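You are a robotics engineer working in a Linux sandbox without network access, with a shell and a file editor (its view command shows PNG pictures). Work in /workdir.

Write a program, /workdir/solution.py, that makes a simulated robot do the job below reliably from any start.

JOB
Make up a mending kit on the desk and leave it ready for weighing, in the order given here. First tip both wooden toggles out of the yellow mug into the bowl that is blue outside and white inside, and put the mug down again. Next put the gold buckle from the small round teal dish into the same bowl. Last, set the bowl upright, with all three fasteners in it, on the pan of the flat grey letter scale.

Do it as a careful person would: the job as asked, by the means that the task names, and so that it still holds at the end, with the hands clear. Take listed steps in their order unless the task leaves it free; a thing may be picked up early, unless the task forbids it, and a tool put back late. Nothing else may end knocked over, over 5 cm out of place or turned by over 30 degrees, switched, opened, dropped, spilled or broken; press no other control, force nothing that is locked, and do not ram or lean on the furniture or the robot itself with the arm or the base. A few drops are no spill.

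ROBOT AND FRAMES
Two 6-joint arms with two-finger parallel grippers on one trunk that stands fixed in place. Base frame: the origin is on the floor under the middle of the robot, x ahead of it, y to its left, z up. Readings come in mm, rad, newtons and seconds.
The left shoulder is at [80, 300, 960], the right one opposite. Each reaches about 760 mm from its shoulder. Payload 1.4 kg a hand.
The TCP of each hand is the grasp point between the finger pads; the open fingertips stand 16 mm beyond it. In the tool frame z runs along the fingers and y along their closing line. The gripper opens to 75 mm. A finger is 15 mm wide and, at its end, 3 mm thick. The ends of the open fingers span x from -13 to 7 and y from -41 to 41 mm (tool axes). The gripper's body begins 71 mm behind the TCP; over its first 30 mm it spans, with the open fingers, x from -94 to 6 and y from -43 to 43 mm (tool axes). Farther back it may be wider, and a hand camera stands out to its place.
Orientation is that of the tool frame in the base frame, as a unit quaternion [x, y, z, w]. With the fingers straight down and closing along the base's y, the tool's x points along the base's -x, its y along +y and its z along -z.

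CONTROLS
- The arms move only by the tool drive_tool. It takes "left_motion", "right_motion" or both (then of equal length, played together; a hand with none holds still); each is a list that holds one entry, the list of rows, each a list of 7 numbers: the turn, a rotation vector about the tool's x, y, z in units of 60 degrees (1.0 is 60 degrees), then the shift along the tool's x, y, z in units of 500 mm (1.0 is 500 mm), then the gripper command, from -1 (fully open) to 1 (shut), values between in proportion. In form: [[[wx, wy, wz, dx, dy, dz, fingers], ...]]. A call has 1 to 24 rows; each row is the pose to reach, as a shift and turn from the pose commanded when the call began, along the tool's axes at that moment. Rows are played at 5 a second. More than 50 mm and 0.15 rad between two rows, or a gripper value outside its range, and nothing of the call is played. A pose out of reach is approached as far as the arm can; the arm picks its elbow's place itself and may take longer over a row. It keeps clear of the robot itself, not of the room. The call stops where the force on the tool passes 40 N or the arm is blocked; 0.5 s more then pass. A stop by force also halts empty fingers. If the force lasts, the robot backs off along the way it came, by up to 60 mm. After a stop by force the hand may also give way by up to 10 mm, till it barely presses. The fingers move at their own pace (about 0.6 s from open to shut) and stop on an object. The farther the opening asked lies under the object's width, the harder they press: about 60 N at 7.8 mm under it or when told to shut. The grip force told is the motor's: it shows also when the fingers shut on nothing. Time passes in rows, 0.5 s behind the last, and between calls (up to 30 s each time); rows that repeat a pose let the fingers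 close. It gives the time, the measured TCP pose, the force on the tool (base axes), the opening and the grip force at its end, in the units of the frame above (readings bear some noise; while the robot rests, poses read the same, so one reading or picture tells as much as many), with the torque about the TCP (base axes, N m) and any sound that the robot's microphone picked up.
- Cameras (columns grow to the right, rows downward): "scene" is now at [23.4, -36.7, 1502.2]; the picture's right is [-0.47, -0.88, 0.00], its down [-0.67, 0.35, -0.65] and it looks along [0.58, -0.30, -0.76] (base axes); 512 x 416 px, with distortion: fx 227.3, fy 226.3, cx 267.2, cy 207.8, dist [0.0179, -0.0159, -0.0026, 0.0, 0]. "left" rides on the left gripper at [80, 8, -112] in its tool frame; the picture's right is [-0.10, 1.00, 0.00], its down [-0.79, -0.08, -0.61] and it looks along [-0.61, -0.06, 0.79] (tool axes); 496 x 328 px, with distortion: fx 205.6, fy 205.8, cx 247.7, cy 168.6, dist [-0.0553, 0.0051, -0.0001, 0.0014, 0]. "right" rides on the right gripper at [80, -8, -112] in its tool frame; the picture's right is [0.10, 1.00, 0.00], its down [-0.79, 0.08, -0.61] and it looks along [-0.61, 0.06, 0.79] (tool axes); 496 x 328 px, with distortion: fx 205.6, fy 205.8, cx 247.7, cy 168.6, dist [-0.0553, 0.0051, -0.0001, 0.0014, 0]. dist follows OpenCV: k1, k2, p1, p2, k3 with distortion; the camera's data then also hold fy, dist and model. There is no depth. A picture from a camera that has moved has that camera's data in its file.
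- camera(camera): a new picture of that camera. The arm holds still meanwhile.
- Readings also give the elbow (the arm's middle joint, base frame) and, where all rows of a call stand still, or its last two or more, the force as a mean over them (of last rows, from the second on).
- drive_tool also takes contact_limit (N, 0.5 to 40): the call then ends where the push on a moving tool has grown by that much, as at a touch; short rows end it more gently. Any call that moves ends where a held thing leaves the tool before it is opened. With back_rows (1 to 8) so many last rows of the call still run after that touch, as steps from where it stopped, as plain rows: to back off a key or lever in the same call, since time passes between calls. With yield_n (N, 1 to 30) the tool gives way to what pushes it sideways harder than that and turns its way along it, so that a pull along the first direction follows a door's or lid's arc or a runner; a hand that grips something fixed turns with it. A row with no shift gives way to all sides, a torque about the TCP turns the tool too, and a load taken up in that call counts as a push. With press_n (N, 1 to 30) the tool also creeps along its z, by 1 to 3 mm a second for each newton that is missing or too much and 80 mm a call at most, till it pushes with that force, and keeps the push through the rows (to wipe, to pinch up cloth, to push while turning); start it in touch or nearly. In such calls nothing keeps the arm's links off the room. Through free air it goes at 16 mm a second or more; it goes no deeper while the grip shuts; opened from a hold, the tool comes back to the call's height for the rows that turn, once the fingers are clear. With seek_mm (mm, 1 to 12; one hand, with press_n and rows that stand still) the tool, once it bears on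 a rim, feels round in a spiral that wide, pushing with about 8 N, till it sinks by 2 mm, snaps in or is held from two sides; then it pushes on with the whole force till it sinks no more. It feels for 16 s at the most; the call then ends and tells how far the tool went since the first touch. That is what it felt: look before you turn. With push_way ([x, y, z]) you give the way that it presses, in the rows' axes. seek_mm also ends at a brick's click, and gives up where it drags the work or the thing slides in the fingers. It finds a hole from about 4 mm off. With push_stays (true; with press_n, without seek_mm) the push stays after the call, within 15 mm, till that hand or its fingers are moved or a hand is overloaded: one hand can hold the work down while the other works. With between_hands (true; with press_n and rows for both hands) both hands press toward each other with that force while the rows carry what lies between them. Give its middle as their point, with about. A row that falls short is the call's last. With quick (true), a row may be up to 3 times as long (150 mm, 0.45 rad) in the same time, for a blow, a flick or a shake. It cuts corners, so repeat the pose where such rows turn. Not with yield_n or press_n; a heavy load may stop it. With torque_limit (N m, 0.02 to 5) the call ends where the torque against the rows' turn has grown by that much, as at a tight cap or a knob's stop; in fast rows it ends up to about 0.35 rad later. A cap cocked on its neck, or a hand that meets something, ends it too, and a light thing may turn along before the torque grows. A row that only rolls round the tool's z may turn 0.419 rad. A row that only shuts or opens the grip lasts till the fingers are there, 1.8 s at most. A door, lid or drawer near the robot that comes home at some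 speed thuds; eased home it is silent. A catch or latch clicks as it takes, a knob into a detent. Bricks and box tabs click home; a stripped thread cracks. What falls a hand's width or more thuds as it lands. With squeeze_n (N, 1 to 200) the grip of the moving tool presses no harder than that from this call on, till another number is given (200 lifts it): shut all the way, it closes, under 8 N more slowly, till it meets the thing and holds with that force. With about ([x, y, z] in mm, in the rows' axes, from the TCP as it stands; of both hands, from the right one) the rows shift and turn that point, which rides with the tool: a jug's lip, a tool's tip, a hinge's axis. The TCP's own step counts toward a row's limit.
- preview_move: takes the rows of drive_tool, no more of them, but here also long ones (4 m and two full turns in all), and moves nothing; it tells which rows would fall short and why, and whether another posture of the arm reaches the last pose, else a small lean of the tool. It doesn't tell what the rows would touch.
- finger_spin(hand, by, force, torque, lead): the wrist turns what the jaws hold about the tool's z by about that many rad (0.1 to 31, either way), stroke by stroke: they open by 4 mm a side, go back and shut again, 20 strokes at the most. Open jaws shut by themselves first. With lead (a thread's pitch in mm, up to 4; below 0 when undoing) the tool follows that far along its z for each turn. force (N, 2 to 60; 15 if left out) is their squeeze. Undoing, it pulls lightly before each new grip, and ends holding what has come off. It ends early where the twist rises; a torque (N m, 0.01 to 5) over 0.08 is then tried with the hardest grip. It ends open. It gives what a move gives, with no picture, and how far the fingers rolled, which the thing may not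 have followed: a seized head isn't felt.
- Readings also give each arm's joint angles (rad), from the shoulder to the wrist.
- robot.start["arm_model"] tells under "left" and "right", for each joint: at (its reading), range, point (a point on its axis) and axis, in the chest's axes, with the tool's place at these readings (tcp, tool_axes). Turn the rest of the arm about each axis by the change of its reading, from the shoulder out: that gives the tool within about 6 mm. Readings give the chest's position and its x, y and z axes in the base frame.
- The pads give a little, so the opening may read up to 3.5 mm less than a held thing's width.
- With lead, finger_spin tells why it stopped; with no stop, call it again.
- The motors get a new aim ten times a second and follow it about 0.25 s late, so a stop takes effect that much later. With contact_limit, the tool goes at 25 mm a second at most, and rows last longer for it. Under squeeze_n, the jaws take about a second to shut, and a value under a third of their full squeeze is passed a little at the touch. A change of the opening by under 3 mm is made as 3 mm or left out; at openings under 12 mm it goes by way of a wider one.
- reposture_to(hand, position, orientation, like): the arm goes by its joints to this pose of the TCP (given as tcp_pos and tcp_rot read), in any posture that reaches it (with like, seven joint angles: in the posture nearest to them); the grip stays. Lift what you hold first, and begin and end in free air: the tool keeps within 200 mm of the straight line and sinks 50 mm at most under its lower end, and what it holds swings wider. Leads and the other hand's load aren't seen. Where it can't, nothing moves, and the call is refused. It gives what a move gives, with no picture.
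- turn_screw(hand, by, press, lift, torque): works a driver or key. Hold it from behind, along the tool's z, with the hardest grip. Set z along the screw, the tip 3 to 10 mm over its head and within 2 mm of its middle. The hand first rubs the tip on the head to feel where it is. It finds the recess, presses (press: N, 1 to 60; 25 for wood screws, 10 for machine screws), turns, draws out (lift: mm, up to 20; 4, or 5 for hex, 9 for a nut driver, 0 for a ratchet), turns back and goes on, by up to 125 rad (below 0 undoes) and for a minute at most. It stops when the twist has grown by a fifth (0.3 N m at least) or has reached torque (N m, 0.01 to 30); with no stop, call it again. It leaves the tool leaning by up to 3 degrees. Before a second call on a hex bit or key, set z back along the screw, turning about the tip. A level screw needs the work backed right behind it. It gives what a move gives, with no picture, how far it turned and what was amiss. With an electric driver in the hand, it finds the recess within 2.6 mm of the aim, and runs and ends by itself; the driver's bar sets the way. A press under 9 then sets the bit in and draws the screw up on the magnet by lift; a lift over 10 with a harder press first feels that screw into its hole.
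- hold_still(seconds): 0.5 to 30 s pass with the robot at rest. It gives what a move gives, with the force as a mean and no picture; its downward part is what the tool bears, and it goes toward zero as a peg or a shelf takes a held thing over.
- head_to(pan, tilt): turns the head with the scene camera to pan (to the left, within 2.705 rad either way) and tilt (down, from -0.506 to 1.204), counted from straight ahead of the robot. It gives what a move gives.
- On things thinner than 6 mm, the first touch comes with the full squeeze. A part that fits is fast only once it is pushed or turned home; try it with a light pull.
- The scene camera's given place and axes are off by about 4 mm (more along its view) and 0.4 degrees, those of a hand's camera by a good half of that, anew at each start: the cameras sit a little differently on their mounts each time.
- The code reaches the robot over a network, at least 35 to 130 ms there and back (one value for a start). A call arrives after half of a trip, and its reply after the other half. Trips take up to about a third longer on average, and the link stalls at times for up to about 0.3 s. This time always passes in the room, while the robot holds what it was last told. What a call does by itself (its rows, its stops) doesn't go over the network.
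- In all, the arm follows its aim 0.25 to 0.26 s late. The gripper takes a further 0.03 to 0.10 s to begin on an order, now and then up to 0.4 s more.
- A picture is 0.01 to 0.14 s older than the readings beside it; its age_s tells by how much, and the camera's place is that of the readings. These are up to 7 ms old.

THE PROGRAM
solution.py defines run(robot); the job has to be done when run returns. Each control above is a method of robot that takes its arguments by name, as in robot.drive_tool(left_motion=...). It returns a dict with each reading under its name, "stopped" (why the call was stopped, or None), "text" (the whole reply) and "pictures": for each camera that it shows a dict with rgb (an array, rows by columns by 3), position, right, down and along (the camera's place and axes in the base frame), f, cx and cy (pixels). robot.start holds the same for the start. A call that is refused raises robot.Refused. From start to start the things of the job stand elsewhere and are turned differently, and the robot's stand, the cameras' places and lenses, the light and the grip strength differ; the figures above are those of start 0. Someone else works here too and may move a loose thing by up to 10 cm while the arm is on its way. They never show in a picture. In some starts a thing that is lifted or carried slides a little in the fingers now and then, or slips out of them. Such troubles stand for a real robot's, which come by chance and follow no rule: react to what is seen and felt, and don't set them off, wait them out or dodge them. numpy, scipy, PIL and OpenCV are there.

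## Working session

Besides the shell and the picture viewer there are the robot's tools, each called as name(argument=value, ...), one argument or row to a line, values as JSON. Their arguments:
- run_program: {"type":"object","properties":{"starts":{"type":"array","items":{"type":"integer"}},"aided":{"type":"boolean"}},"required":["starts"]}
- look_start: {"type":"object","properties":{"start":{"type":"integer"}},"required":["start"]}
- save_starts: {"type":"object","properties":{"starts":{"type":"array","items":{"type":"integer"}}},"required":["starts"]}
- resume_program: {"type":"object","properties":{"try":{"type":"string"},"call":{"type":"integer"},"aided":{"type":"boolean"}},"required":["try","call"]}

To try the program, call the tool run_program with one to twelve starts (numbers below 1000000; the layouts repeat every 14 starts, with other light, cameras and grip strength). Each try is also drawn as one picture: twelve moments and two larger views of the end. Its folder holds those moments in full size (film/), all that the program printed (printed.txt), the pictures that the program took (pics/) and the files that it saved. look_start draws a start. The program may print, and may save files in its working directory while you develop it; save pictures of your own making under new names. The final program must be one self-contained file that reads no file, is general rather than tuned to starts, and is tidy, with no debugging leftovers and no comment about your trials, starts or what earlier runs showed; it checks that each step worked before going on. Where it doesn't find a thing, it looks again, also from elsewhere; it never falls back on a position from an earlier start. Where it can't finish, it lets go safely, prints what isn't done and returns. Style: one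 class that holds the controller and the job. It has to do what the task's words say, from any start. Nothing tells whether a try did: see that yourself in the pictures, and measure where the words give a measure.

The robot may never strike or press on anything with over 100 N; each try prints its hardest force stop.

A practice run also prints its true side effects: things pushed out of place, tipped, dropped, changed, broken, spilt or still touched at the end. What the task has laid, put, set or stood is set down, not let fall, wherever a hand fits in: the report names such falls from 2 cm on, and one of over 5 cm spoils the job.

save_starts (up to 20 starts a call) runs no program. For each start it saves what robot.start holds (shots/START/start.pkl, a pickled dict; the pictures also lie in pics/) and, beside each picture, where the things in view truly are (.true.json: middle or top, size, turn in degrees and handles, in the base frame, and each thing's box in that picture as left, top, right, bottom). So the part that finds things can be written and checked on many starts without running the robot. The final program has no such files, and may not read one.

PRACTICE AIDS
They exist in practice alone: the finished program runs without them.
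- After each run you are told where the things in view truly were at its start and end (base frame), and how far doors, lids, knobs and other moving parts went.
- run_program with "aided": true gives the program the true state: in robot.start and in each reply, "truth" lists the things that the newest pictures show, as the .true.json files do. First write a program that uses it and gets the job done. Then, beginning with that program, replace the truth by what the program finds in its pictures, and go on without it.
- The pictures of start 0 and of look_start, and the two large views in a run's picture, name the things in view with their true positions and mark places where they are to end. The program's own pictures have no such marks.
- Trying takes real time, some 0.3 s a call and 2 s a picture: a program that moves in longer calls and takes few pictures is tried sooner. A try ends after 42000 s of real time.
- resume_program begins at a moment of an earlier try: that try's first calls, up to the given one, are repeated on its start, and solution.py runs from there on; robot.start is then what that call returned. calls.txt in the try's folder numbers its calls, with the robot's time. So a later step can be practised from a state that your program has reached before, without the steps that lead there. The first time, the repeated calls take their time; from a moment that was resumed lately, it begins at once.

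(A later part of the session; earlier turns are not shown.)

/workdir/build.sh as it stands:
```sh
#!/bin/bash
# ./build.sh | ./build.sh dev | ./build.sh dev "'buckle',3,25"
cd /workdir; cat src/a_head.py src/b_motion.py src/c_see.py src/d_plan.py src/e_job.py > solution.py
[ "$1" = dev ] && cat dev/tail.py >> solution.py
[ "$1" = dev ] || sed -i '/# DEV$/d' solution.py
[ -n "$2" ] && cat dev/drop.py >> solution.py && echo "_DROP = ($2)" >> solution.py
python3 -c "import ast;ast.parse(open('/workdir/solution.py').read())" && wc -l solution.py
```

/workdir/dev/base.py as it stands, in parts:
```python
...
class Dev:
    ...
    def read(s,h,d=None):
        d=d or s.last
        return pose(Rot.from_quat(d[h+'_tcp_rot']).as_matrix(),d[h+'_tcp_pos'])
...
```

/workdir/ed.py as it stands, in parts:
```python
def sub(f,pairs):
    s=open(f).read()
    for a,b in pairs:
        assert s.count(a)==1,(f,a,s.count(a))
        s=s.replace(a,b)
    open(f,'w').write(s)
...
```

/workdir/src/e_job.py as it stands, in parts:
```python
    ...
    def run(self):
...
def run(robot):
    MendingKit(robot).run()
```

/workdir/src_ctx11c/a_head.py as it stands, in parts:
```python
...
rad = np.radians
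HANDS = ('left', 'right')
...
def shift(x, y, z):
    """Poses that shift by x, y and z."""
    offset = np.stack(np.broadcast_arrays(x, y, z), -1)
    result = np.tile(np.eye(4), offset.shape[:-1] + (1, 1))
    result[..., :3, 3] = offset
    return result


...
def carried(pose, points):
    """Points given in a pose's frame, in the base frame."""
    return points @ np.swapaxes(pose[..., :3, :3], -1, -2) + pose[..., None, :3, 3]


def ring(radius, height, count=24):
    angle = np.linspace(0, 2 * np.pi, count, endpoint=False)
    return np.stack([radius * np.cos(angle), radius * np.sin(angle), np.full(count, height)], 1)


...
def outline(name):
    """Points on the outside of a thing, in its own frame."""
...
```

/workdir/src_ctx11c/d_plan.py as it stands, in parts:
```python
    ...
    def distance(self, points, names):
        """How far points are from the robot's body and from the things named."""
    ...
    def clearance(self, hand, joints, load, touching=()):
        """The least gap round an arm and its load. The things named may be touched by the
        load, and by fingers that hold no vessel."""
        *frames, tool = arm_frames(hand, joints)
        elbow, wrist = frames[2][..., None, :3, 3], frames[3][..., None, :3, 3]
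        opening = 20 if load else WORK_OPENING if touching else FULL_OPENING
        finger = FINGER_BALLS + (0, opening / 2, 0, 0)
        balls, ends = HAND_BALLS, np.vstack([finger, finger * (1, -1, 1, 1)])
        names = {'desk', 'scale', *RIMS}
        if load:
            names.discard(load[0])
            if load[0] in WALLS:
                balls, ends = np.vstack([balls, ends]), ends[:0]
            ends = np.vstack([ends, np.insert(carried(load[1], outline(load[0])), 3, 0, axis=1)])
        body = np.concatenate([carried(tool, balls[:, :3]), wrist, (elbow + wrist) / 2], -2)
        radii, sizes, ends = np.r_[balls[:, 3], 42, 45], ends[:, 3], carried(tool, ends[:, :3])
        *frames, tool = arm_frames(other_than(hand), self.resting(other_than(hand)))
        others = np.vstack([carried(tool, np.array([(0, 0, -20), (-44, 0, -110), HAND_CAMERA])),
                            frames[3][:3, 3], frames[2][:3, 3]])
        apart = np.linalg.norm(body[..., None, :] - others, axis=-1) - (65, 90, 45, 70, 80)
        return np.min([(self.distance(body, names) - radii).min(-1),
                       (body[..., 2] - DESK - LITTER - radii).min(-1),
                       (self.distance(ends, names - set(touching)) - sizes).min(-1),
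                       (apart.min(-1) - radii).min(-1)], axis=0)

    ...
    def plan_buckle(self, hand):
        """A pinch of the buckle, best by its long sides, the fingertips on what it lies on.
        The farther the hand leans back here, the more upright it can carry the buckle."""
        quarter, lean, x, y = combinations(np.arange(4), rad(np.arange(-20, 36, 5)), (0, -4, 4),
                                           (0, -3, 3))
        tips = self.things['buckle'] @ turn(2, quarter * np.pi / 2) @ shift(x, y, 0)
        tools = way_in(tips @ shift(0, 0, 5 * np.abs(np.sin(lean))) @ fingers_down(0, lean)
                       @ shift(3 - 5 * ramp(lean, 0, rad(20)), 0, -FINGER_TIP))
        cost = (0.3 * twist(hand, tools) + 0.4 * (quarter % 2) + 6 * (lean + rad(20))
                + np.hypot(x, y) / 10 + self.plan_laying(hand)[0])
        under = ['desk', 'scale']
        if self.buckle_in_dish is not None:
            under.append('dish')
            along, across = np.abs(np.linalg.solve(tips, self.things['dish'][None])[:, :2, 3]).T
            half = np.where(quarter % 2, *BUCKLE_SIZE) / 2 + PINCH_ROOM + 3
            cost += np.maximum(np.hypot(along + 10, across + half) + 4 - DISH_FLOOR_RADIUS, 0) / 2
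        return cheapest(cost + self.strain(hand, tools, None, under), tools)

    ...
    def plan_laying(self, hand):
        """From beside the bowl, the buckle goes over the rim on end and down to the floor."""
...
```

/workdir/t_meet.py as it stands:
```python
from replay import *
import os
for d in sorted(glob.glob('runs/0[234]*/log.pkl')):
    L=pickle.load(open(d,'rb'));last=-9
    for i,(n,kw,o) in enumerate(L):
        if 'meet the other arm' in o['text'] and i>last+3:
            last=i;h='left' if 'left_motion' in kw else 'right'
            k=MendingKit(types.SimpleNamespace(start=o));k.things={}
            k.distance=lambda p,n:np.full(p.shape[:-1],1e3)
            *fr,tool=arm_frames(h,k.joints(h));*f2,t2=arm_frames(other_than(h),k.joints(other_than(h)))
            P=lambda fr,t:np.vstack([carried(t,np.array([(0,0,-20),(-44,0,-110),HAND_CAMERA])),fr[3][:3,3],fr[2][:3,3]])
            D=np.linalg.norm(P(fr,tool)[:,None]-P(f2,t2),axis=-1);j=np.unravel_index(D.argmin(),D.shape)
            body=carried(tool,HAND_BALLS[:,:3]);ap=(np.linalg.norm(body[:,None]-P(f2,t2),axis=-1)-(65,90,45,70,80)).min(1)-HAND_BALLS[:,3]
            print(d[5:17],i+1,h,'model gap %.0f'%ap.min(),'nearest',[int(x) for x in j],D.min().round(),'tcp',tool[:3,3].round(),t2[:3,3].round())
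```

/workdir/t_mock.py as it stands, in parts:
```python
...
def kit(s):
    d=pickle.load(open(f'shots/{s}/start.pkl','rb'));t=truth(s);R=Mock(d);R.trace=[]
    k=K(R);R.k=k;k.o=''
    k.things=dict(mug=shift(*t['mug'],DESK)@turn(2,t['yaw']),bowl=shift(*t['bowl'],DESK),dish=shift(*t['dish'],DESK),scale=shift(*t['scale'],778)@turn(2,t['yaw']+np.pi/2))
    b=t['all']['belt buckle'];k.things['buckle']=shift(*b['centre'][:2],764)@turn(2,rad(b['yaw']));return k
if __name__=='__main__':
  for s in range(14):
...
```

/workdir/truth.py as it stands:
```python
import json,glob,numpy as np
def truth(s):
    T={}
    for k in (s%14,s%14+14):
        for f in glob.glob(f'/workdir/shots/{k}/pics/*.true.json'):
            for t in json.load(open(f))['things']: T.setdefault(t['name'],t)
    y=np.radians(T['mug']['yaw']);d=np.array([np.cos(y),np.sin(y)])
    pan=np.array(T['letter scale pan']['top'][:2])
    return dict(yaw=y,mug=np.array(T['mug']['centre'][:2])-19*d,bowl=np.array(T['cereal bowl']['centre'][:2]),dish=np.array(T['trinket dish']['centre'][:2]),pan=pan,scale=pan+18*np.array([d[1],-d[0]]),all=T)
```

```bash
cd /workdir && sed -i "s/if 'meet the other arm' in o\['text'\] and i>last+3/if 'meet the other arm' in o['text'] and 'left_tcp_rot' in o and i>last+3 and '023' not in d/" t_meet.py && python3 t_meet.py | tail; cat > t_bowlgrip.py <<'E'
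import glob,re
for d in sorted(glob.glob('runs/0[234]*/log.txt')):
    if d[5:8]<'025': continue
    T=open(d).read().split('PICK bowl')[1:]
    for t in T:
        g=re.search(r'fingers (\w+) 0 -> ([\d.]+)',t); w=re.search(r'INHAND #\d+ bowl tilt-off (\S+) .* w ([\d.]+)',t); l=re.search(r'lean (\d+)',t); ga=re.search(r'tcp at \[(.*?)\] \[(.*?)\] tilt \S+ true (\S+)',t)
        if not g: continue
        s=int(re.search(r'start(\d+)',d)[1])
        print(f"{d[5:8]}/{s}({s%14}){g[1][0]} {g[2]}>{w and w[2]} L{l and l[1]} z{ga and ga[1].split()[2]} t{ga and ga[3]}",'LOST' if 'STOP' in t else '',end=' | ')
E
python3 t_bowlgrip.py
```

```text
035_start201 49 right model gap 25 nearest [1, 0] 165.0 tcp [371.  41. 823.] [299. 246. 885.]
038_start215 49 right model gap 19 nearest [1, 0] 161.0 tcp [371.  45. 832.] [299. 244. 885.]
042_start305 49 right model gap 24 nearest [1, 0] 157.0 tcp [343.  49. 837.] [296. 246. 884.]
042_start313 47 right model gap 23 nearest [1, 0] 162.0 tcp [369.  45. 829.] [299. 244. 885.]
025/128(2)r 9.9>9.9 L45 z54. t2  | 025/133(7)l 11.0>11.0 L46 z52. t1  | 025/140(0)r 11.0>11.0 L45 z52. t2  | 025/141(1)l 10.1>9.4 L53 z52. t1  | 025/144(4)l 13.2>12.3 L16 z54. t6  | 025/150(10)r 11.6>11.6 L15 z54. t1  | 026/142(2)r 10.8>10.8 L45 z53. t1  | 026/143(3)r 10.2>10.2 L53 z54. t1  | 026/145(5)r 10.3>9.9 L45 z54. t2  | 026/146(6)r 9.9>9.9 L53 z58. t2  | 026/147(7)l 10.4>10.4 L45 z52. t4  | 026/149(9)l 10.5>10.5 L46 z52. t1  | 026/158(4)l 12.0>12.0 L15 z56. t2  | 027/153(13)r 10.8>10.8 L46 z56. t2  | 027/154(0)r 11.7>11.7 L45 z52. t1  | 028/151(11)r 10.8>10.8 L45 z54. t1  | 028/152(12)l 9.7>9.7 L53 z52. t1  | 028/155(1)r 9.5>9.5 L53 z54. t1 LOST | 028/155(1)l 10.1>10.1 L53 z52. t2  | 029/160(6)r 11.4>11.3 L53 z55. t1  | 029/161(7)l 10.4>10.4 L46 z52. t1  | 029/163(9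)l 9.6>9.6 L54 z52. t1  | 029/164(10)r 11.3>11.3 L15 z54. t2  | 029/165(11)r 10.1>10.1 L45 z53. t1  | 029/166(12)l 10.1>10.1 L54 z56. t2  | 029/167(13)r 11.2>11.2 L46 z52. t2  | 029/168(0)r 11.2>11.2 L45 z51. t0  | 029/169(1)l 10.5>10.5 L53 z54. t2  | 029/170(2)r 10.0>10.0 L45 z53. t1  | 029/171(3)r 9.8>9.8 L53 z56. t2  | 033/183(1)l 12.1>12.1 L54 z52. t2  | 033/184(2)l 11.1>11.1 L45 z52. t1  | 033/185(3)r 4.0>3.7 L53 z59. t6  | 033/188(6)r 10.2>10.2 L53 z58. t2  | 033/189(7)l 9.9>9.9 L45 z54. t1  | 033/192(10)r 9.7>9.7 L15 z56. t4  | 034/181(13)r 10.4>10.4 L45 z53. t2  | 034/186(4)l 12.5>12.2 L15 z54. t3  | 034/200(4)l 12.8>12.4 L15 z55. t1  | 034/214(4)l 13.0>13.0 L15 z53. t1  | 035/196(0)r 11.2>11.2 L45 z52. t1  | 035/196(0)r 9.9>9.9 L46 z54. t1  | 035/198(2)r 9.9>9.9 L46 z56. t1  | 035/199(3)r 10.9>10.9 L53 z53. t1  | 035/199(3)r 11.5>11.5 L53 z56. t1  | 035/201(5)r 9.9>9.9 L53 z54. t1  | 035/201(5)r 10.8>10.8 L53 z54. t2  | 035/228(4)l 12.0>12.0 L15 z56. t2  | 035/228(4)l 10.9>10.8 L15 z57. t5  | 036/198(2)l 10.7>10.7 L45 z52. t3  | 036/198(2)r 9.6>2.6 LNone z81. t4  | 036/198(2)r 10.9>10.9 L32 z54. t3  | 037/202(6)r 10.8>10.8 L53 z54. t2  | 038/210(0)r 10.1>9.9 L32 z52. t4  | 038/211(1)l 9.2>9.2 L54 z52. t2  | 038/212(2)r 9.7>9.7 L45 z57. t2  | 038/213(3)r 10.3>10.3 L53 z55. t1  | 038/215(5)r 9.9>9.9 L53 z54. t1  | 038/216(6)r 10.3>10.3 L53 z54. t0  | 041/1012(4)l 12.0>12.0 L15 z56. t1  | 041/1026(4)l 12.9>12.4 L15 z54. t5  | 041/1040(4)l 10.8>10.8 L15 z57. t4  | 042/301(7)l 9.5>9.5 L45 z52. t1  | 042/303(9)l 10.2>10.2 L46 z54. t2  | 042/304(10)r 10.6>10.6 L15 z51. t3  | 042/305(11)r 10.0>0.0 LNone zNone tNone LOST | 042/305(11)r 10.6>2.8 LNone z79. t6  | 042/305(11)r 11.0>11.0 L45 z52. t1  | 042/306(12)l 9.4>9.4 L53 z57. t3  | 042/307(13)r 10.9>10.7 L46 z52. t2  |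 042/308(0)r 9.9>2.7 LNone z75. t9  | 042/308(0)r 10.2>10.2 L45 z52. t1  | 042/309(1)l 11.6>11.6 L53 z55. t1  | 042/310(2)l 9.9>9.9 L45 z52. t1  | 042/311(3)r 10.8>10.8 L53 z54. t1  | 042/312(4)l 12.2>11.9 L15 z51. t3  | 042/313(5)r 9.5>9.5 L53 z53. t0  | 
```

```bash
cd /workdir && python3 t_mock.py | grep -v "^The mend" | grep -o "^[0-9]* \|mug:[a-z]*\|buckle:[a-z]* (grasp [-0-9]*\|bowl:[a-z]*\|Trouble.*" | tr '\n' ' ' | sed 's/ \([0-9]*\)  /\n\1 /g' > /tmp/before.txt; python3 - <<'E'
from ed import sub
sub('src/d_plan.py',[("(65, 90, 45, 70, 80)","(92, 92, 45, 70, 80)")])
E
python3 t_mock.py | grep -v "^The mend" | grep -o "^[0-9]* \|mug:[a-z]*\|buckle:[a-z]* (grasp [-0-9]*\|bowl:[a-z]*\|Trouble.*" | tr '\n' ' ' | sed 's/ \([0-9]*\)  /\n\1 /g' > /tmp/after.txt; diff /tmp/before.txt /tmp/after.txt; echo; cat /tmp/after.txt; for r in 038_start215 042_start305 042_start313; do grep -A12 "PICK buckle" runs/$r/log.txt | grep "fingers.* 0 ->" | cut -c1-40; done
```

```text
2c2
< 1 mug:right buckle:right (grasp -20 bowl:right
---
> 1 mug:right buckle:left (grasp -20 bowl:left
6c6
< 5 mug:right buckle:right (grasp -10 bowl:right
---
> 5 mug:right buckle:right (grasp 0 bowl:right
12c12
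< 11 mug:right buckle:right (grasp -15 bowl:right
---
> 11 mug:right buckle:right (grasp -5 bowl:right

0  mug:right buckle:right (grasp -20 bowl:right
1 mug:right buckle:left (grasp -20 bowl:left
2 mug:right buckle:left (grasp -20 bowl:left
3 mug:right buckle:left (grasp -20 bowl:right
4 mug:left mug:left buckle:left (grasp -20 bowl:left
5 mug:right buckle:right (grasp 0 bowl:right
6 mug:right buckle:left (grasp -20 bowl:right
7 mug:right buckle:left (grasp -20 bowl:left
8 mug:right buckle:right (grasp -20 bowl:right
9 mug:right buckle:right (grasp -20 bowl:left
10 mug:right buckle:left (grasp -15 bowl:right
11 mug:right buckle:right (grasp -5 bowl:right
12 mug:right buckle:left (grasp -20 bowl:left
13 mug:left buckle:left (grasp -20 bowl:right #80 fingers left 0 -> 23.0 err [-0.1 -0.
#80 fingers left 0 -> 23.2 err [0.  0.7 
#77 fingers left 0 -> 23.0 err [-0.7 -0.
```

```bash
cd /workdir && cat > t_bh.py <<'E'
from t_mock import *
for s in range(14):
    k=kit(s);o=f'{s}'
    for h in HANDS:
        c,t=k.plan_buckle(h);c2,t2=k.plan_laying(h)
        o+=f' | {h} {c:.1f} (lay {c2:.1f} {np.degrees(np.arccos(-t2[:,2,2])).round()}) lean {np.degrees(np.arcsin(-t[-1][2,0])):.0f}'
    print(o)
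E
python3 t_bh.py
```

```text
0 | left 4.9 (lay 4.5 [70. 64. 52. 38.]) lean -20 | right 5.2 (lay 4.5 [70. 64. 52. 38.]) lean -20
1 | left 4.8 (lay 4.5 [70. 64. 52. 38.]) lean -20 | right 108.4 (lay 4.5 [70. 64. 52. 38.]) lean -20
2 | left 4.9 (lay 4.6 [70. 64. 52. 38.]) lean -20 | right 7.7 (lay 4.5 [70. 64. 52. 38.]) lean 10
3 | left 5.4 (lay 4.5 [70. 64. 52. 38.]) lean -20 | right 110.7 (lay 4.5 [70. 64. 52. 38.]) lean -20
4 | left 5.0 (lay 4.7 [70. 64. 52. 38.]) lean -20 | right 216.1 (lay 110.1 [70. 67. 60. 38.]) lean -20
5 | left 4.8 (lay 4.5 [70. 64. 52. 38.]) lean -20 | right 6.6 (lay 4.5 [70. 64. 52. 38.]) lean 0
6 | left 5.3 (lay 4.5 [70. 64. 52. 38.]) lean -20 | right 110.7 (lay 4.5 [70. 64. 52. 38.]) lean -20
7 | left 4.9 (lay 4.6 [70. 64. 52. 38.]) lean -20 | right 9.1 (lay 4.5 [70. 64. 52. 38.]) lean 20
8 | left 4.8 (lay 4.5 [70. 64. 52. 38.]) lean -20 | right 5.4 (lay 4.5 [70. 64. 52. 38.]) lean -20
9 | left 4.9 (lay 4.5 [70. 64. 52. 38.]) lean -20 | right 5.3 (lay 4.5 [70. 64. 52. 38.]) lean -20
10 | left 5.2 (lay 4.5 [70. 64. 52. 38.]) lean -15 | right 110.7 (lay 4.5 [70. 64. 52. 38.]) lean -20
11 | left 4.9 (lay 4.5 [70. 64. 52. 38.]) lean -20 | right 6.3 (lay 4.5 [70. 64. 52. 38.]) lean -5
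12 | left 4.8 (lay 4.5 [70. 64. 52. 38.]) lean -20 | right 7.2 (lay 4.5 [70. 64. 52. 38.]) lean -15
13 | left 5.3 (lay 4.5 [70. 64. 52. 38.]) lean -20 | right 110.9 (lay 4.6 [70. 64. 52. 38.]) lean -20
```

```bash
cd /workdir && python3 - <<'E'
from ed import sub
sub('src/d_plan.py',[("+ 6 * (lean + rad(20))","+ 10 * (lean + rad(20))")])
E
nproc; cat > t_moved.py <<'E'
import os;os.environ['OMP_NUM_THREADS']=os.environ['OPENBLAS_NUM_THREADS']='1'
from t_mock import *
import io,multiprocessing as mp
def job(a):
    s,n,ang=a;k=kit(s);M=shift(90*np.cos(rad(ang)),90*np.sin(rad(ang)),0)
    k.things[n]=M@k.things[n]
    if n=='dish':k.things['buckle']=M@k.things['buckle']
    pts=outline(n) if n!='dish' else ring(54,10)
    if k.distance(carried(k.things[n],pts),{'mug','bowl','dish','scale'}-{n}).min()<8:return a,None
    k.mug_place=k.things['mug'];f=io.StringIO()
    with contextlib.redirect_stdout(f):
        try:k.run()
        except Exception as e:print('CRASH',repr(e))
    return a,f.getvalue()
if __name__=='__main__':
    A=[(s,n,ang+s*7) for s in range(14) for n in('mug','bowl','dish') for ang in range(0,360,90)]
    R=[r for r in mp.Pool().map(job,A,1) if r[1]]
    print(len(R),'cases')
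    for a,o in R:
        if not o.startswith('The mend'):print(a,o.splitlines()[0][:60],'...',o.splitlines()[-1][:45])
E
timeout 570 python3 t_moved.py
```

```text
2
132 cases
(12, 'mug', 354) Trouble: the right hand cannot get at the mug ... The mending kit stands on the scale.
```

```bash
cd /workdir && ./build.sh && cp -r src src_final1 && cp solution.py solution_final1.py && awk 'length>100{print FNR": "length}' solution.py; grep -n -i "DEV\|truth\|open(\|pickle\|debug\|trial" solution.py; python3 - <<'E'
import ast,re
s=open('solution.py').read();t=ast.parse(s)
names=[n.name for n in ast.walk(t) if isinstance(n,ast.FunctionDef)]
names+=[x.id for n in t.body if isinstance(n,ast.Assign) for tg in n.targets for x in ast.walk(tg) if isinstance(x,ast.Name)]
print('unused',[n for n in names if len(re.findall(r'\b'+n+r'\b',s))<2])
print('classes',[n.name for n in t.body if isinstance(n,ast.ClassDef)])
E
```

```text
1617 solution.py
unused ['__init__']
classes ['MendingKit']
```

run_program(
  starts=[2002,2003,2004,2005,2006,2007,2008],
)

```text
start 2002: the program ran to its end; ended at 140 s after 83 calls; force stops 0; side effects: none; picture: runs/043_start2002/film.png
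truly, at the start (base frame, mm): mug middle [564.0, -308.0, 807.0], turned -142.0 degrees; cereal bowl middle [438.0, -146.0, 794.0], turned -140.0 degrees; belt buckle middle [329.0, 16.0, 766.0], turned -142.0 degrees; letter scale pan top [691.0, -102.0, 778.0], turned -142.0 degrees; stitch selector middle [394.0, 281.0, 965.0], turned to 0.0 degrees (shut 0.0, open 70.0); winder spindle middle [450.0, 330.0, 1033.0], turned to 0.0 degrees (shut 0.0, open 360.0); sewing speed dial middle [394.0, 281.0, 875.0], turned to 0.0 degrees (shut 0.0, open 70.0); handwheel middle [495.0, 273.0, 975.0], turned to -0.0 degrees (shut 0.0, open 360.0); sewing machine middle [366.0, 436.0, 926.0], turned -52.0 degrees; sewing start key middle [235.0, 504.0, 950.0], slid to -0.0 (shut 0.0, open 3.0); thread spool middle [369.0, 240.0, 787.0], turned -99.0 degrees; sewing machine switch middle [403.0, 248.0, 795.0], turned to -0.0 degrees (shut 0.0, open 20.0); needle bar middle [259.0, 523.0, 898.0], slid to 0.3 (shut 0.0, open 22.0); empty bobbin middle [315.0, 299.0, 766.0], turned -142.0 degrees; bobbin cover middle [226.0, 497.0, 830.0], slid to 0.0 (shut 0.0, open 28.0); wound bobbin middle [235.0, 503.0, 822.0], turned -142.0 degrees
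truly, at the end (base frame, mm): mug middle [568.0, -307.0, 807.0], turned -138.0 degrees; cereal bowl middle [697.0, -107.0, 812.0], turned -160.0 degrees; belt buckle middle [708.0, -117.0, 788.0], turned 82.0 degrees; letter scale pan top [691.0, -102.0, 778.0], turned -142.0 degrees; stitch selector middle [394.0, 281.0, 965.0], turned to 0.0 degrees (shut 0.0, open 70.0); winder spindle middle [450.0, 330.0, 1033.0], turned to 0.0 degrees (shut 0.0, open 360.0); sewing speed dial middle [394.0, 281.0, 875.0], turned to 0.0 degrees (shut 0.0, open 70.0); handwheel middle [495.0, 273.0, 975.0], turned to -0.0 degrees (shut 0.0, open 360.0); sewing machine middle [366.0, 436.0, 926.0], turned -52.0 degrees; sewing start key middle [235.0, 504.0, 950.0], slid to -0.0 (shut 0.0, open 3.0); thread spool middle [369.0, 240.0, 787.0], turned -99.0 degrees; sewing machine switch middle [403.0, 248.0, 795.0], turned to -0.0 degrees (shut 0.0, open 20.0); needle bar middle [259.0, 523.0, 898.0], slid to 0.3 (shut 0.0, open 22.0); empty bobbin middle [315.0, 299.0, 766.0], turned -142.0 degrees; bobbin cover middle [226.0, 497.0, 830.0], slid to 0.0 (shut 0.0, open 28.0); wound bobbin middle [235.0, 503.0, 822.0], turned -142.0 degrees
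truly, parts that move: stitch selector turns from 0 (shut) to 70 (open) degrees: 0 at the start, 0 to 0 on the way, 0 at the end; winder spindle turns from 0 (shut) to 360 (open) degrees: 0 at the start, 0 to 0 on the way, 0 at the end; sewing speed dial turns from 0 (shut) to 70 (open) degrees: 0 at the start, 0 to 0 on the way, 0 at the end; handwheel turns from 0 (shut) to 360 (open) degrees: -0 at the start, -0 to -0 on the way, -0 at the end; sewing start key slides from 0 (shut) to 3 (open) mm: -0 at the start, -0 to -0 on the way, -0 at the end; sewing machine switch turns from 0 (shut) to 20 (open) degrees: -0 at the start, -0 to -0 on the way, -0 at the end; needle bar slides from 0 (shut) to 22 (open) mm: 0.3 at the start, 0.3 to 0.3 on the way, 0.3 at the end; bobbin cover slides from 0 (shut) to 28 (open) mm: 0 at the start, 0 to 0 on the way, 0 at the end
The mending kit stands on the scale.

start 2003: the program ran to its end; ended at 146 s after 90 calls; force stops 0; side effects: none; picture: runs/043_start2003/film.png
truly, at the start (base frame, mm): mug middle [600.0, -203.0, 807.0], turned -138.0 degrees; cereal bowl middle [460.0, -95.0, 794.0], turned 116.0 degrees; belt buckle middle [345.0, 105.0, 766.0], turned -138.0 degrees; letter scale pan top [714.0, 11.0, 778.0], turned -138.0 degrees; thread spool middle [369.0, 330.0, 787.0], turned -95.0 degrees; sewing machine switch middle [403.0, 340.0, 795.0], turned to -0.0 degrees (shut 0.0, open 20.0); sewing speed dial middle [391.0, 373.0, 875.0], turned to 0.0 degrees (shut 0.0, open 70.0); stitch selector middle [391.0, 373.0, 965.0], turned to 0.0 degrees (shut 0.0, open 70.0); trinket dish middle [345.0, 105.0, 771.0], turned -138.0 degrees; handwheel middle [493.0, 372.0, 975.0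], turned to -0.0 degrees (shut 0.0, open 360.0); empty bobbin middle [312.0, 386.0, 766.0], turned -138.0 degrees; sewing machine middle [354.0, 525.0, 926.0], turned -48.0 degrees; letter scale tare button middle [603.0, 51.0, 779.0], slid to -0.0 (shut 0.0, open 2.0); stapler middle [742.0, 277.0, 776.0], turned -128.0 degrees; stapler arm middle [741.0, 276.0, 801.0], turned to -0.0 degrees (shut 0.0, open 9.0); letter scale middle [702.0, 24.0, 769.0], turned -138.0 degrees
truly, at the end (base frame, mm): mug middle [605.0, -202.0, 807.0], turned -134.0 degrees; cereal bowl middle [701.0, 26.0, 812.0], turned 165.0 degrees; wooden toggle middle [705.0, 27.0, 791.0], turned 96.0 degrees; letter scale pan top [714.0, 11.0, 778.0], turned -138.0 degrees; trinket dish middle [344.0, 102.0, 771.0], turned -138.0 degrees; thread spool middle [369.0, 330.0, 787.0], turned -95.0 degrees; sewing machine switch middle [403.0, 340.0, 795.0], turned to -0.0 degrees (shut 0.0, open 20.0); sewing speed dial middle [391.0, 373.0, 875.0], turned to 0.0 degrees (shut 0.0, open 70.0); stitch selector middle [391.0, 373.0, 965.0], turned to 0.0 degrees (shut 0.0, open 70.0); empty bobbin middle [312.0, 386.0, 766.0], turned -138.0 degrees; letter scale tare button middle [603.0, 51.0, 779.0], slid to -0.0 (shut 0.0, open 2.0); sewing machine middle [354.0, 525.0, 926.0], turned -48.0 degrees; letter scale middle [702.0, 24.0, 769.0], turned -138.0 degrees; stapler middle [742.0, 277.0, 776.0], turned -128.0 degrees; stapler arm middle [741.0, 276.0, 801.0], turned to -0.0 degrees (shut 0.0, open 9.0); sewing machine cord middle [644.0, 497.0, 775.0]
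truly, parts that move: sewing machine switch turns from 0 (shut) to 20 (open) degrees: -0 at the start, -0 to -0 on the way, -0 at the end; sewing speed dial turns from 0 (shut) to 70 (open) degrees: 0 at the start, 0 to 0 on the way, 0 at the end; stitch selector turns from 0 (shut) to 70 (open) degrees: 0 at the start, 0 to 0 on the way, 0 at the end; handwheel turns from 0 (shut) to 360 (open) degrees: -0 at the start, -0 to -0 on the way, -0 at the end; letter scale tare button slides from 0 (shut) to 2 (open) mm: -0 at the start, -0 to -0 on the way, -0 at the end; stapler arm turns from 0 (shut) to 9 (open) degrees: -0 at the start, -0 to -0 on the way, -0 at the end; charger contact 1 slides from 0 (shut) to 4 (open) mm: -0 at the start, -0 to -0 on the way, -0 at the end; charger contact 2 slides from 0 (shut) to 4 (open) mm: -0 at the start, -0 to -0 on the way, -0 at the end
The mending kit stands on the scale.

start 2004: the program ran to its end; ended at 158 s after 91 calls; force stops 0; side effects: none; picture: runs/043_start2004/film.png
truly, at the start (base frame, mm): mug middle [581.0, -204.0, 807.0], turned -140.0 degrees; cereal bowl middle [411.0, -40.0, 794.0], turned -62.0 degrees; belt buckle middle [338.0, 114.0, 766.0], turned -140.0 degrees; letter scale pan top [703.0, 5.0, 778.0], turned -140.0 degrees; thread spool middle [372.0, 338.0, 787.0], turned -97.0 degrees; sewing machine switch middle [406.0, 347.0, 795.0], turned to -0.0 degrees (shut 0.0, open 20.0); stitch selector middle [396.0, 380.0, 965.0], turned to 0.0 degrees (shut 0.0, open 70.0); empty bobbin middle [317.0, 396.0, 766.0], turned -140.0 degrees; handwheel middle [498.0, 375.0, 975.0], turned to -0.0 degrees (shut 0.0, open 360.0); trinket dish middle [338.0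, 114.0, 771.0], turned -140.0 degrees; sewing machine middle [365.0, 534.0, 926.0], turned -50.0 degrees; letter scale tare button middle [595.0, 49.0, 779.0], slid to -0.0 (shut 0.0, open 2.0); stapler middle [743.0, 270.0, 776.0], turned -130.0 degrees; stapler arm middle [742.0, 268.0, 801.0], turned to -0.0 degrees (shut 0.0, open 9.0)
truly, at the end (base frame, mm): mug middle [584.0, -203.0, 807.0], turned -141.0 degrees; cereal bowl middle [699.0, -1.0, 812.0], turned -17.0 degrees; belt buckle middle [705.0, -11.0, 794.0], turned -176.0 degrees; letter scale pan top [703.0, 5.0, 778.0], turned -140.0 degrees; thread spool middle [372.0, 338.0, 787.0], turned -97.0 degrees; sewing speed dial middle [396.0, 380.0, 875.0], turned to 0.0 degrees (shut 0.0, open 70.0); stitch selector middle [396.0, 380.0, 965.0], turned to 0.0 degrees (shut 0.0, open 70.0); empty bobbin middle [317.0, 396.0, 766.0], turned -140.0 degrees; trinket dish middle [339.0, 113.0, 771.0], turned -140.0 degrees; sewing machine middle [365.0, 534.0, 926.0], turned -50.0 degrees; letter scale tare button middle [595.0, 49.0, 779.0], slid to -0.0 (shut 0.0, open 2.0); sewing machine cord middle [654.0, 493.0, 775.0]; letter scale middle [692.0, 18.0, 769.0], turned -140.0 degrees; stapler middle [743.0, 270.0, 776.0], turned -130.0 degrees; stapler arm middle [742.0, 268.0, 801.0], turned to -0.0 degrees (shut 0.0, open 9.0)
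truly, parts that move: sewing machine switch turns from 0 (shut) to 20 (open) degrees: -0 at the start, -0 to -0 on the way, -0 at the end; stitch selector turns from 0 (shut) to 70 (open) degrees: 0 at the start, 0 to 0 on the way, 0 at the end; handwheel turns from 0 (shut) to 360 (open) degrees: -0 at the start, -0 to -0 on the way, -0 at the end; letter scale tare button slides from 0 (shut) to 2 (open) mm: -0 at the start, -0 to -0 on the way, -0 at the end; stapler arm turns from 0 (shut) to 9 (open) degrees: -0 at the start, -0 to -0 on the way, -0 at the end; charger contact 1 slides from 0 (shut) to 4 (open) mm: -0 at the start, -0 to -0 on the way, -0 at the end; sewing speed dial turns from 0 (shut) to 70 (open) degrees: 0 at the start, 0 to 0 on the way, 0 at the end; charger contact 2 slides from 0 (shut) to 4 (open) mm: -0 at the start, -0 to -0 on the way, -0 at the end
The mending kit stands on the scale.

start 2005: the program ran to its end; ended at 160 s after 94 calls; force stops 0; side effects: none; picture: runs/043_start2005/film.png
truly, at the start (base frame, mm): mug middle [542.0, -210.0, 807.0], turned -177.0 degrees; cereal bowl middle [505.0, -16.0, 794.0], turned 137.0 degrees; belt buckle middle [536.0, 190.0, 766.0], turned -177.0 degrees; letter scale pan top [765.0, -115.0, 778.0], turned -177.0 degrees; trinket dish middle [536.0, 190.0, 771.0], turned -177.0 degrees; thread spool middle [697.0, 350.0, 787.0], turned -134.0 degrees; sewing machine switch middle [730.0, 337.0, 795.0], turned to -0.0 degrees (shut 0.0, open 20.0); sewing speed dial middle [741.0, 369.0, 875.0], turned to 0.0 degrees (shut 0.0, open 70.0); stitch selector middle [741.0, 369.0, 965.0], turned to 0.0 degrees (shut 0.0, open 70.0); ink pad middle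 [582.0, -589.0, 766.0], turned -87.0 degrees; rubber stamp middle [662.0, -584.0, 794.0], turned -87.0 degrees; flat battery middle [754.0, -453.0, 766.0], turned -173.0 degrees; battery charger middle [784.0, -357.0, 776.0], turned -87.0 degrees; flat battery middle [756.0, -481.0, 766.0], turned 178.0 degrees; charger contact 1 middle [811.0, -322.0, 790.0], slid to -0.0 (shut 0.0, open 4.0); handwheel middle [820.0, 305.0, 975.0], turned to -0.0 degrees (shut 0.0, open 360.0)
truly, at the end (base frame, mm): mug middle [547.0, -212.0, 807.0], turned -175.0 degrees; cereal bowl middle [759.0, -118.0, 812.0], turned 96.0 degrees; wooden toggle middle [743.0, -107.0, 791.0], turned 20.0 degrees; wooden toggle middle [778.0, -122.0, 791.0], turned 92.0 degrees; belt buckle middle [759.0, -132.0, 794.0], turned 2.0 degrees; letter scale pan top [765.0, -115.0, 778.0], turned -177.0 degrees; trinket dish middle [536.0, 190.0, 771.0], turned -177.0 degrees; thread spool middle [697.0, 350.0, 787.0], turned -134.0 degrees; sewing machine switch middle [730.0, 337.0, 795.0], turned to -0.0 degrees (shut 0.0, open 20.0); empty bobbin middle [687.0, 429.0, 766.0], turned -177.0 degrees; sewing speed dial middle [741.0, 369.0, 875.0], turned to 0.0 degrees (shut 0.0, open 70.0); stitch selector middle [741.0, 369.0, 965.0], turned to 0.0 degrees (shut 0.0, open 70.0); ink pad middle [582.0, -589.0, 766.0], turned -87.0 degrees; letter scale middle [764.0, -97.0, 769.0], turned -177.0 degrees; battery charger middle [784.0, -357.0, 776.0], turned -87.0 degrees; rubber stamp middle [662.0, -584.0, 794.0], turned -87.0 degrees
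truly, parts that move: sewing machine switch turns from 0 (shut) to 20 (open) degrees: -0 at the start, -0 to -0 on the way, -0 at the end; sewing speed dial turns from 0 (shut) to 70 (open) degrees: 0 at the start, 0 to 0 on the way, 0 at the end; stitch selector turns from 0 (shut) to 70 (open) degrees: 0 at the start, 0 to 0 on the way, 0 at the end; charger contact 1 slides from 0 (shut) to 4 (open) mm: -0 at the start, -0 to -0 on the way, -0 at the end; handwheel turns from 0 (shut) to 360 (open) degrees: -0 at the start, -0 to -0 on the way, -0 at the end; letter scale tare button slides from 0 (shut) to 2 (open) mm: -0 at the start, -0 to -0 on the way, -0 at the end; charger contact 2 slides from 0 (shut) to 4 (open) mm: -0 at the start, -0 to -0 on the way, -0 at the end; charger contact 3 slides from 0 (shut) to 4 (open) mm: -0 at the start, -0 to -0 on the way, -0 at the end
The mending kit stands on the scale.

start 2006: the program ran to its end; ended at 373 s after 214 calls; force stops 0; side effects: none; picture: runs/043_start2006/film.png
truly, at the start (base frame, mm): mug middle [669.0, 262.0, 807.0], turned -89.0 degrees; cereal bowl middle [490.0, 250.0, 794.0], turned 135.0 degrees; belt buckle middle [268.0, 271.0, 766.0], turned -89.0 degrees; letter scale pan top [581.0, 488.0, 778.0], turned -89.0 degrees; trinket dish middle [268.0, 271.0, 771.0], turned -89.0 degrees; stitch selector middle [97.0, 483.0, 965.0], turned to 0.0 degrees (shut 0.0, open 70.0); handwheel middle [164.0, 559.0, 975.0], turned to -0.0 degrees (shut 0.0, open 360.0); letter scale tare button middle [479.0, 431.0, 779.0], slid to -0.0 (shut 0.0, open 2.0); winder spindle middle [92.0, 557.0, 1033.0], turned to 0.0 degrees (shut 0.0, open 360.0); sewing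 machine middle [-43.0, 554.0, 926.0], turned 1.0 degrees; letter scale middle [564.0, 488.0, 769.0], turned -89.0 degrees; stapler middle [399.0, 684.0, 776.0], turned -79.0 degrees; stapler arm middle [399.0, 683.0, 801.0], turned to -0.0 degrees (shut 0.0, open 9.0)
truly, at the end (base frame, mm): mug middle [746.0, 245.0, 807.0], turned 147.0 degrees; cereal bowl middle [490.0, 250.0, 794.0], turned 135.0 degrees; wooden toggle middle [470.0, 250.0, 773.0], turned 110.0 degrees; wooden toggle middle [499.0, 213.0, 783.0], turned -45.0 degrees; belt buckle middle [268.0, 271.0, 766.0], turned -89.0 degrees; letter scale pan top [581.0, 488.0, 778.0], turned -89.0 degrees; trinket dish middle [268.0, 271.0, 771.0], turned -89.0 degrees; handwheel middle [164.0, 559.0, 975.0], turned to -0.0 degrees (shut 0.0, open 360.0); letter scale middle [564.0, 488.0, 769.0], turned -89.0 degrees; winder spindle middle [92.0, 557.0, 1033.0], turned to 0.0 degrees (shut 0.0, open 360.0); stapler middle [399.0, 684.0, 776.0], turned -79.0 degrees; stapler arm middle [399.0, 683.0, 801.0], turned to -0.0 degrees (shut 0.0, open 9.0); sewing machine middle [-43.0, 554.0, 926.0], turned 1.0 degrees
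truly, parts that move: stitch selector turns from 0 (shut) to 70 (open) degrees: 0 at the start, 0 to 0 on the way, 0 at the end; handwheel turns from 0 (shut) to 360 (open) degrees: -0 at the start, -0 to -0 on the way, -0 at the end; letter scale tare button slides from 0 (shut) to 2 (open) mm: -0 at the start, -0 to -0 on the way, -0 at the end; winder spindle turns from 0 (shut) to 360 (open) degrees: 0 at the start, 0 to 0 on the way, 0 at the end; stapler arm turns from 0 (shut) to 9 (open) degrees: -0 at the start, -0 to -0 on the way, -0 at the end; charger contact 1 slides from 0 (shut) to 4 (open) mm: -0 at the start, -0 to -0 on the way, -0 at the end; charger contact 2 slides from 0 (shut) to 4 (open) mm: -0 at the start, -0 to -0 on the way, -0 at the end; charger contact 3 slides from 0 (shut) to 4 (open) mm: -0 at the start, -0 to -0 on the way, -0 at the end
Trouble: the mug has slid in the fingers
Trouble: the left hand cannot get at the mug
Trouble: the left hand cannot get at the mug
Trouble: the right hand cannot get at the mug
Trouble: the right hand cannot get at the mug
Trouble: the right hand cannot get at the mug
Not done: stand the mug on the desk; put the buckle into the bowl; set the bowl on the scale

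start 2007: the program ran to its end; ended at 146 s after 95 calls; force stops 0; side effects: none; picture: runs/043_start2007/film.png
truly, at the start (base frame, mm): mug middle [622.0, -290.0, 807.0], turned -140.0 degrees; cereal bowl middle [472.0, -142.0, 794.0], turned -95.0 degrees; belt buckle middle [379.0, 28.0, 766.0], turned -140.0 degrees; letter scale pan top [744.0, -81.0, 778.0], turned -140.0 degrees; empty bobbin middle [357.0, 310.0, 766.0], turned -140.0 degrees; thread spool middle [412.0, 252.0, 787.0], turned -97.0 degrees; stitch selector middle [436.0, 294.0, 965.0], turned to 0.0 degrees (shut 0.0, open 70.0); sewing machine switch middle [446.0, 261.0, 795.0], turned to -0.0 degrees (shut 0.0, open 20.0); sewing machine middle [405.0, 448.0, 926.0], turned -50.0 degrees; trinket dish middle [379.0, 28.0, 771.0], turned -140.0 degrees; handwheel middle [538.0, 289.0, 975.0], turned to -0.0 degrees (shut 0.0, open 360.0); winder spindle middle [491.0, 344.0, 1033.0], turned to 0.0 degrees (shut 0.0, open 360.0); bobbin cover middle [263.0, 505.0, 830.0], slid to 0.0 (shut 0.0, open 28.0); wound bobbin middle [271.0, 512.0, 822.0], turned -140.0 degrees; letter scale middle [732.0, -67.0, 769.0], turned -140.0 degrees; sewing machine cord middle [694.0, 408.0, 775.0]
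truly, at the end (base frame, mm): mug middle [625.0, -290.0, 807.0], turned -135.0 degrees; cereal bowl middle [749.0, -91.0, 812.0], turned -129.0 degrees; belt buckle middle [762.0, -99.0, 788.0], turned -121.0 degrees; letter scale pan top [744.0, -81.0, 778.0], turned -140.0 degrees; empty bobbin middle [357.0, 310.0, 766.0], turned -140.0 degrees; thread spool middle [412.0, 252.0, 787.0], turned -97.0 degrees; stitch selector middle [436.0, 294.0, 965.0], turned to 0.0 degrees (shut 0.0, open 70.0); sewing machine switch middle [446.0, 261.0, 795.0], turned to -0.0 degrees (shut 0.0, open 20.0); sewing machine middle [405.0, 448.0, 926.0], turned -50.0 degrees; trinket dish middle [381.0, 31.0, 771.0], turned -140.0 degrees; handwheel middle [538.0, 289.0, 975.0], turned to -0.0 degrees (shut 0.0, open 360.0); winder spindle middle [491.0, 344.0, 1033.0], turned to 0.0 degrees (shut 0.0, open 360.0); bobbin cover middle [263.0, 505.0, 830.0], slid to 0.0 (shut 0.0, open 28.0); wound bobbin middle [271.0, 512.0, 822.0], turned -140.0 degrees; letter scale middle [732.0, -67.0, 769.0], turned -140.0 degrees; sewing machine cord middle [694.0, 408.0, 775.0]
truly, parts that move: stitch selector turns from 0 (shut) to 70 (open) degrees: 0 at the start, 0 to 0 on the way, 0 at the end; sewing machine switch turns from 0 (shut) to 20 (open) degrees: -0 at the start, -0 to -0 on the way, -0 at the end; handwheel turns from 0 (shut) to 360 (open) degrees: -0 at the start, -0 to -0 on the way, -0 at the end; winder spindle turns from 0 (shut) to 360 (open) degrees: 0 at the start, 0 to 0 on the way, 0 at the end; bobbin cover slides from 0 (shut) to 28 (open) mm: 0 at the start, 0 to 0 on the way, 0 at the end; letter scale tare button slides from 0 (shut) to 2 (open) mm: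 -0 at the start, -0 to -0 on the way, -0 at the end; sewing speed dial turns from 0 (shut) to 70 (open) degrees: 0 at the start, 0 to 0 on the way, 0 at the end; needle bar slides from 0 (shut) to 22 (open) mm: 0.3 at the start, 0.3 to 0.3 on the way, 0.3 at the end
The mending kit stands on the scale.

start 2008: the program ran to its end; ended at 226 s after 133 calls; force stops 0; side effects: none; picture: runs/043_start2008/film.png
truly, at the start (base frame, mm): mug middle [507.0, -137.0, 807.0], turned 179.0 degrees; cereal bowl middle [488.0, 23.0, 794.0], turned -25.0 degrees; belt buckle middle [533.0, 262.0, 766.0], turned 179.0 degrees; letter scale pan top [736.0, -60.0, 778.0], turned 179.0 degrees; trinket dish middle [533.0, 262.0, 771.0], turned 179.0 degrees; ink pad middle [516.0, -518.0, 766.0], turned -91.0 degrees; rubber stamp middle [596.0, -519.0, 794.0], turned -91.0 degrees; flat battery middle [699.0, -397.0, 766.0], turned -178.0 degrees; thread spool middle [706.0, 408.0, 787.0], turned -139.0 degrees; flat battery middle [698.0, -425.0, 766.0], turned 174.0 degrees; battery charger middle [736.0, -302.0, 776.0], turned -91.0 degrees; sewing machine switch middle [738.0, 393.0, 795.0], turned to -0.0 degrees (shut 0.0, open 20.0); sewing speed dial middle [752.0, 424.0, 875.0], turned to 0.0 degrees (shut 0.0, open 70.0); charger contact 3 middle [765.0, -314.0, 790.0], slid to -0.0 (shut 0.0, open 4.0); charger contact 2 middle [766.0, -292.0, 790.0], slid to -0.0 (shut 0.0, open 4.0); charger contact 4 middle [765.0, -336.0, 790.0], slid to -0.0 (shut 0.0, open 4.0)
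truly, at the end (base frame, mm): mug middle [491.0, -137.0, 807.0], turned -179.0 degrees; cereal bowl middle [733.0, -52.0, 812.0], turned -14.0 degrees; wooden toggle middle [723.0, -40.0, 791.0], turned -49.0 degrees; wooden toggle middle [706.0, -44.0, 798.0], turned 76.0 degrees; belt buckle middle [749.0, -57.0, 788.0], turned -106.0 degrees; letter scale pan top [736.0, -60.0, 778.0], turned 179.0 degrees; trinket dish middle [535.0, 263.0, 771.0], turned 179.0 degrees; ink pad middle [516.0, -518.0, 766.0], turned -91.0 degrees; rubber stamp middle [596.0, -519.0, 794.0], turned -91.0 degrees; thread spool middle [706.0, 408.0, 787.0], turned -139.0 degrees; battery charger middle [736.0, -302.0, 776.0], turned -91.0 degrees; sewing machine switch middle [738.0, 393.0, 795.0], turned to -0.0 degrees (shut 0.0, open 20.0); sewing speed dial middle [752.0, 424.0, 875.0], turned to 0.0 degrees (shut 0.0, open 70.0); empty bobbin middle [703.0, 488.0, 766.0], turned 179.0 degrees; stitch selector middle [752.0, 424.0, 965.0], turned to 0.0 degrees (shut 0.0, open 70.0); letter scale middle [737.0, -42.0, 769.0], turned 179.0 degrees
truly, parts that move: sewing machine switch turns from 0 (shut) to 20 (open) degrees: -0 at the start, -0 to -0 on the way, -0 at the end; sewing speed dial turns from 0 (shut) to 70 (open) degrees: 0 at the start, 0 to 0 on the way, 0 at the end; charger contact 3 slides from 0 (shut) to 4 (open) mm: -0 at the start, -0 to -0 on the way, -0 at the end; charger contact 2 slides from 0 (shut) to 4 (open) mm: -0 at the start, -0 to -0 on the way, -0 at the end; charger contact 4 slides from 0 (shut) to 4 (open) mm: -0 at the start, -0 to -0 on the way, -0 at the end; stitch selector turns from 0 (shut) to 70 (open) degrees: 0 at the start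, 0 to 0 on the way, 0 at the end; letter scale tare button slides from 0 (shut) to 2 (open) mm: -0 at the start, -0 to -0 on the way, -0 at the end; charger contact 1 slides from 0 (shut) to 4 (open) mm: -0 at the start, -0 to -0 on the way, -0 at the end
Trouble: the mug has slid in the fingers
The mending kit stands on the scale.
```

```bash
cd /workdir && ls runs/043_start2006/pics/*.png | xargs -n1 basename | tr '\n' ' ' | sed 's/.png//g'; python3 - <<'E'
import cv2,glob,numpy as np
F=sorted(glob.glob('runs/043_start2006/pics/*.png'))[-30:]
F=[f for f in F]
print([f[-13:] for f in F])
E
```

```text
000_left 000_right 000_scene 001_scene 002_left 003_right 005_scene 013_left 015_scene 016_left 022_left 029_left 034_left 044_left 047_left 049_scene 050_left 059_left 064_left 077_scene 082_left 084_left 087_left 090_left 092_scene 093_left 097_left 102_left 105_left 114_left 117_left 120_scene 121_left 126_left 134_left 140_scene 141_left 156_left 157_scene 159_left 161_left 164_left 173_scene 174_scene 178_left 181_left 189_scene 190_scene 194_left 197_left 199_left 201_left 210_scene 211_scene 215_left 217_left 220_left 228_scene 229_scene 233_left 235_left 237_left ['/121_left.png', '/126_left.png', '/134_left.png', '140_scene.png', '/141_left.png', '/156_left.png', '157_scene.png', '/159_left.png', '/161_left.png', '/164_left.png', '173_scene.png', '174_scene.png', '/178_left.png', '/181_left.png', '189_scene.png', '190_scene.png', '/194_left.png', '/197_left.png', '/199_left.png', '/201_left.png', '210_scene.png', '211_scene.png', '/215_left.png', '/217_left.png', '/220_left.png', '228_scene.png', '229_scene.png', '/233_left.png', '/235_left.png', '/237_left.png']
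```

```bash
cd /workdir && mkdir -p keep2006 && cp runs/043_start2006/pics/{156,157,159,161,164,173,174,178,181}_* keep2006/ && python3 - <<'E'
import cv2,numpy as np
ims=[]
for n in '157_scene 159_left 161_left 164_left 173_scene 178_left'.split():
    im=cv2.imread(f'keep2006/{n}.png');cv2.putText(im,n,(4,16),0,.5,(0,255,255),1)
    ims.append(cv2.copyMakeBorder(im,0,416-im.shape[0],0,512-im.shape[1],cv2.BORDER_CONSTANT)[:330])
cv2.imwrite('v/a.png',np.vstack([np.hstack(ims[:3]),np.hstack(ims[3:])]))
E
grep -n camera runs/043_start2006/calls.txt | sed -n 34,44p | tr '\n' ' '
```

```text
119:119 172.1 s camera 132:132 204.2 s camera 133:133 204.3 s camera 135:135 206.8 s camera 137:137 210.8 s camera 139:139 216.2 s camera 147:147 229.1 s camera 148:148 231.3 s camera 152:152 240.9 s camera 154:154 246.2 s camera 162:162 258.9 s camera 
```

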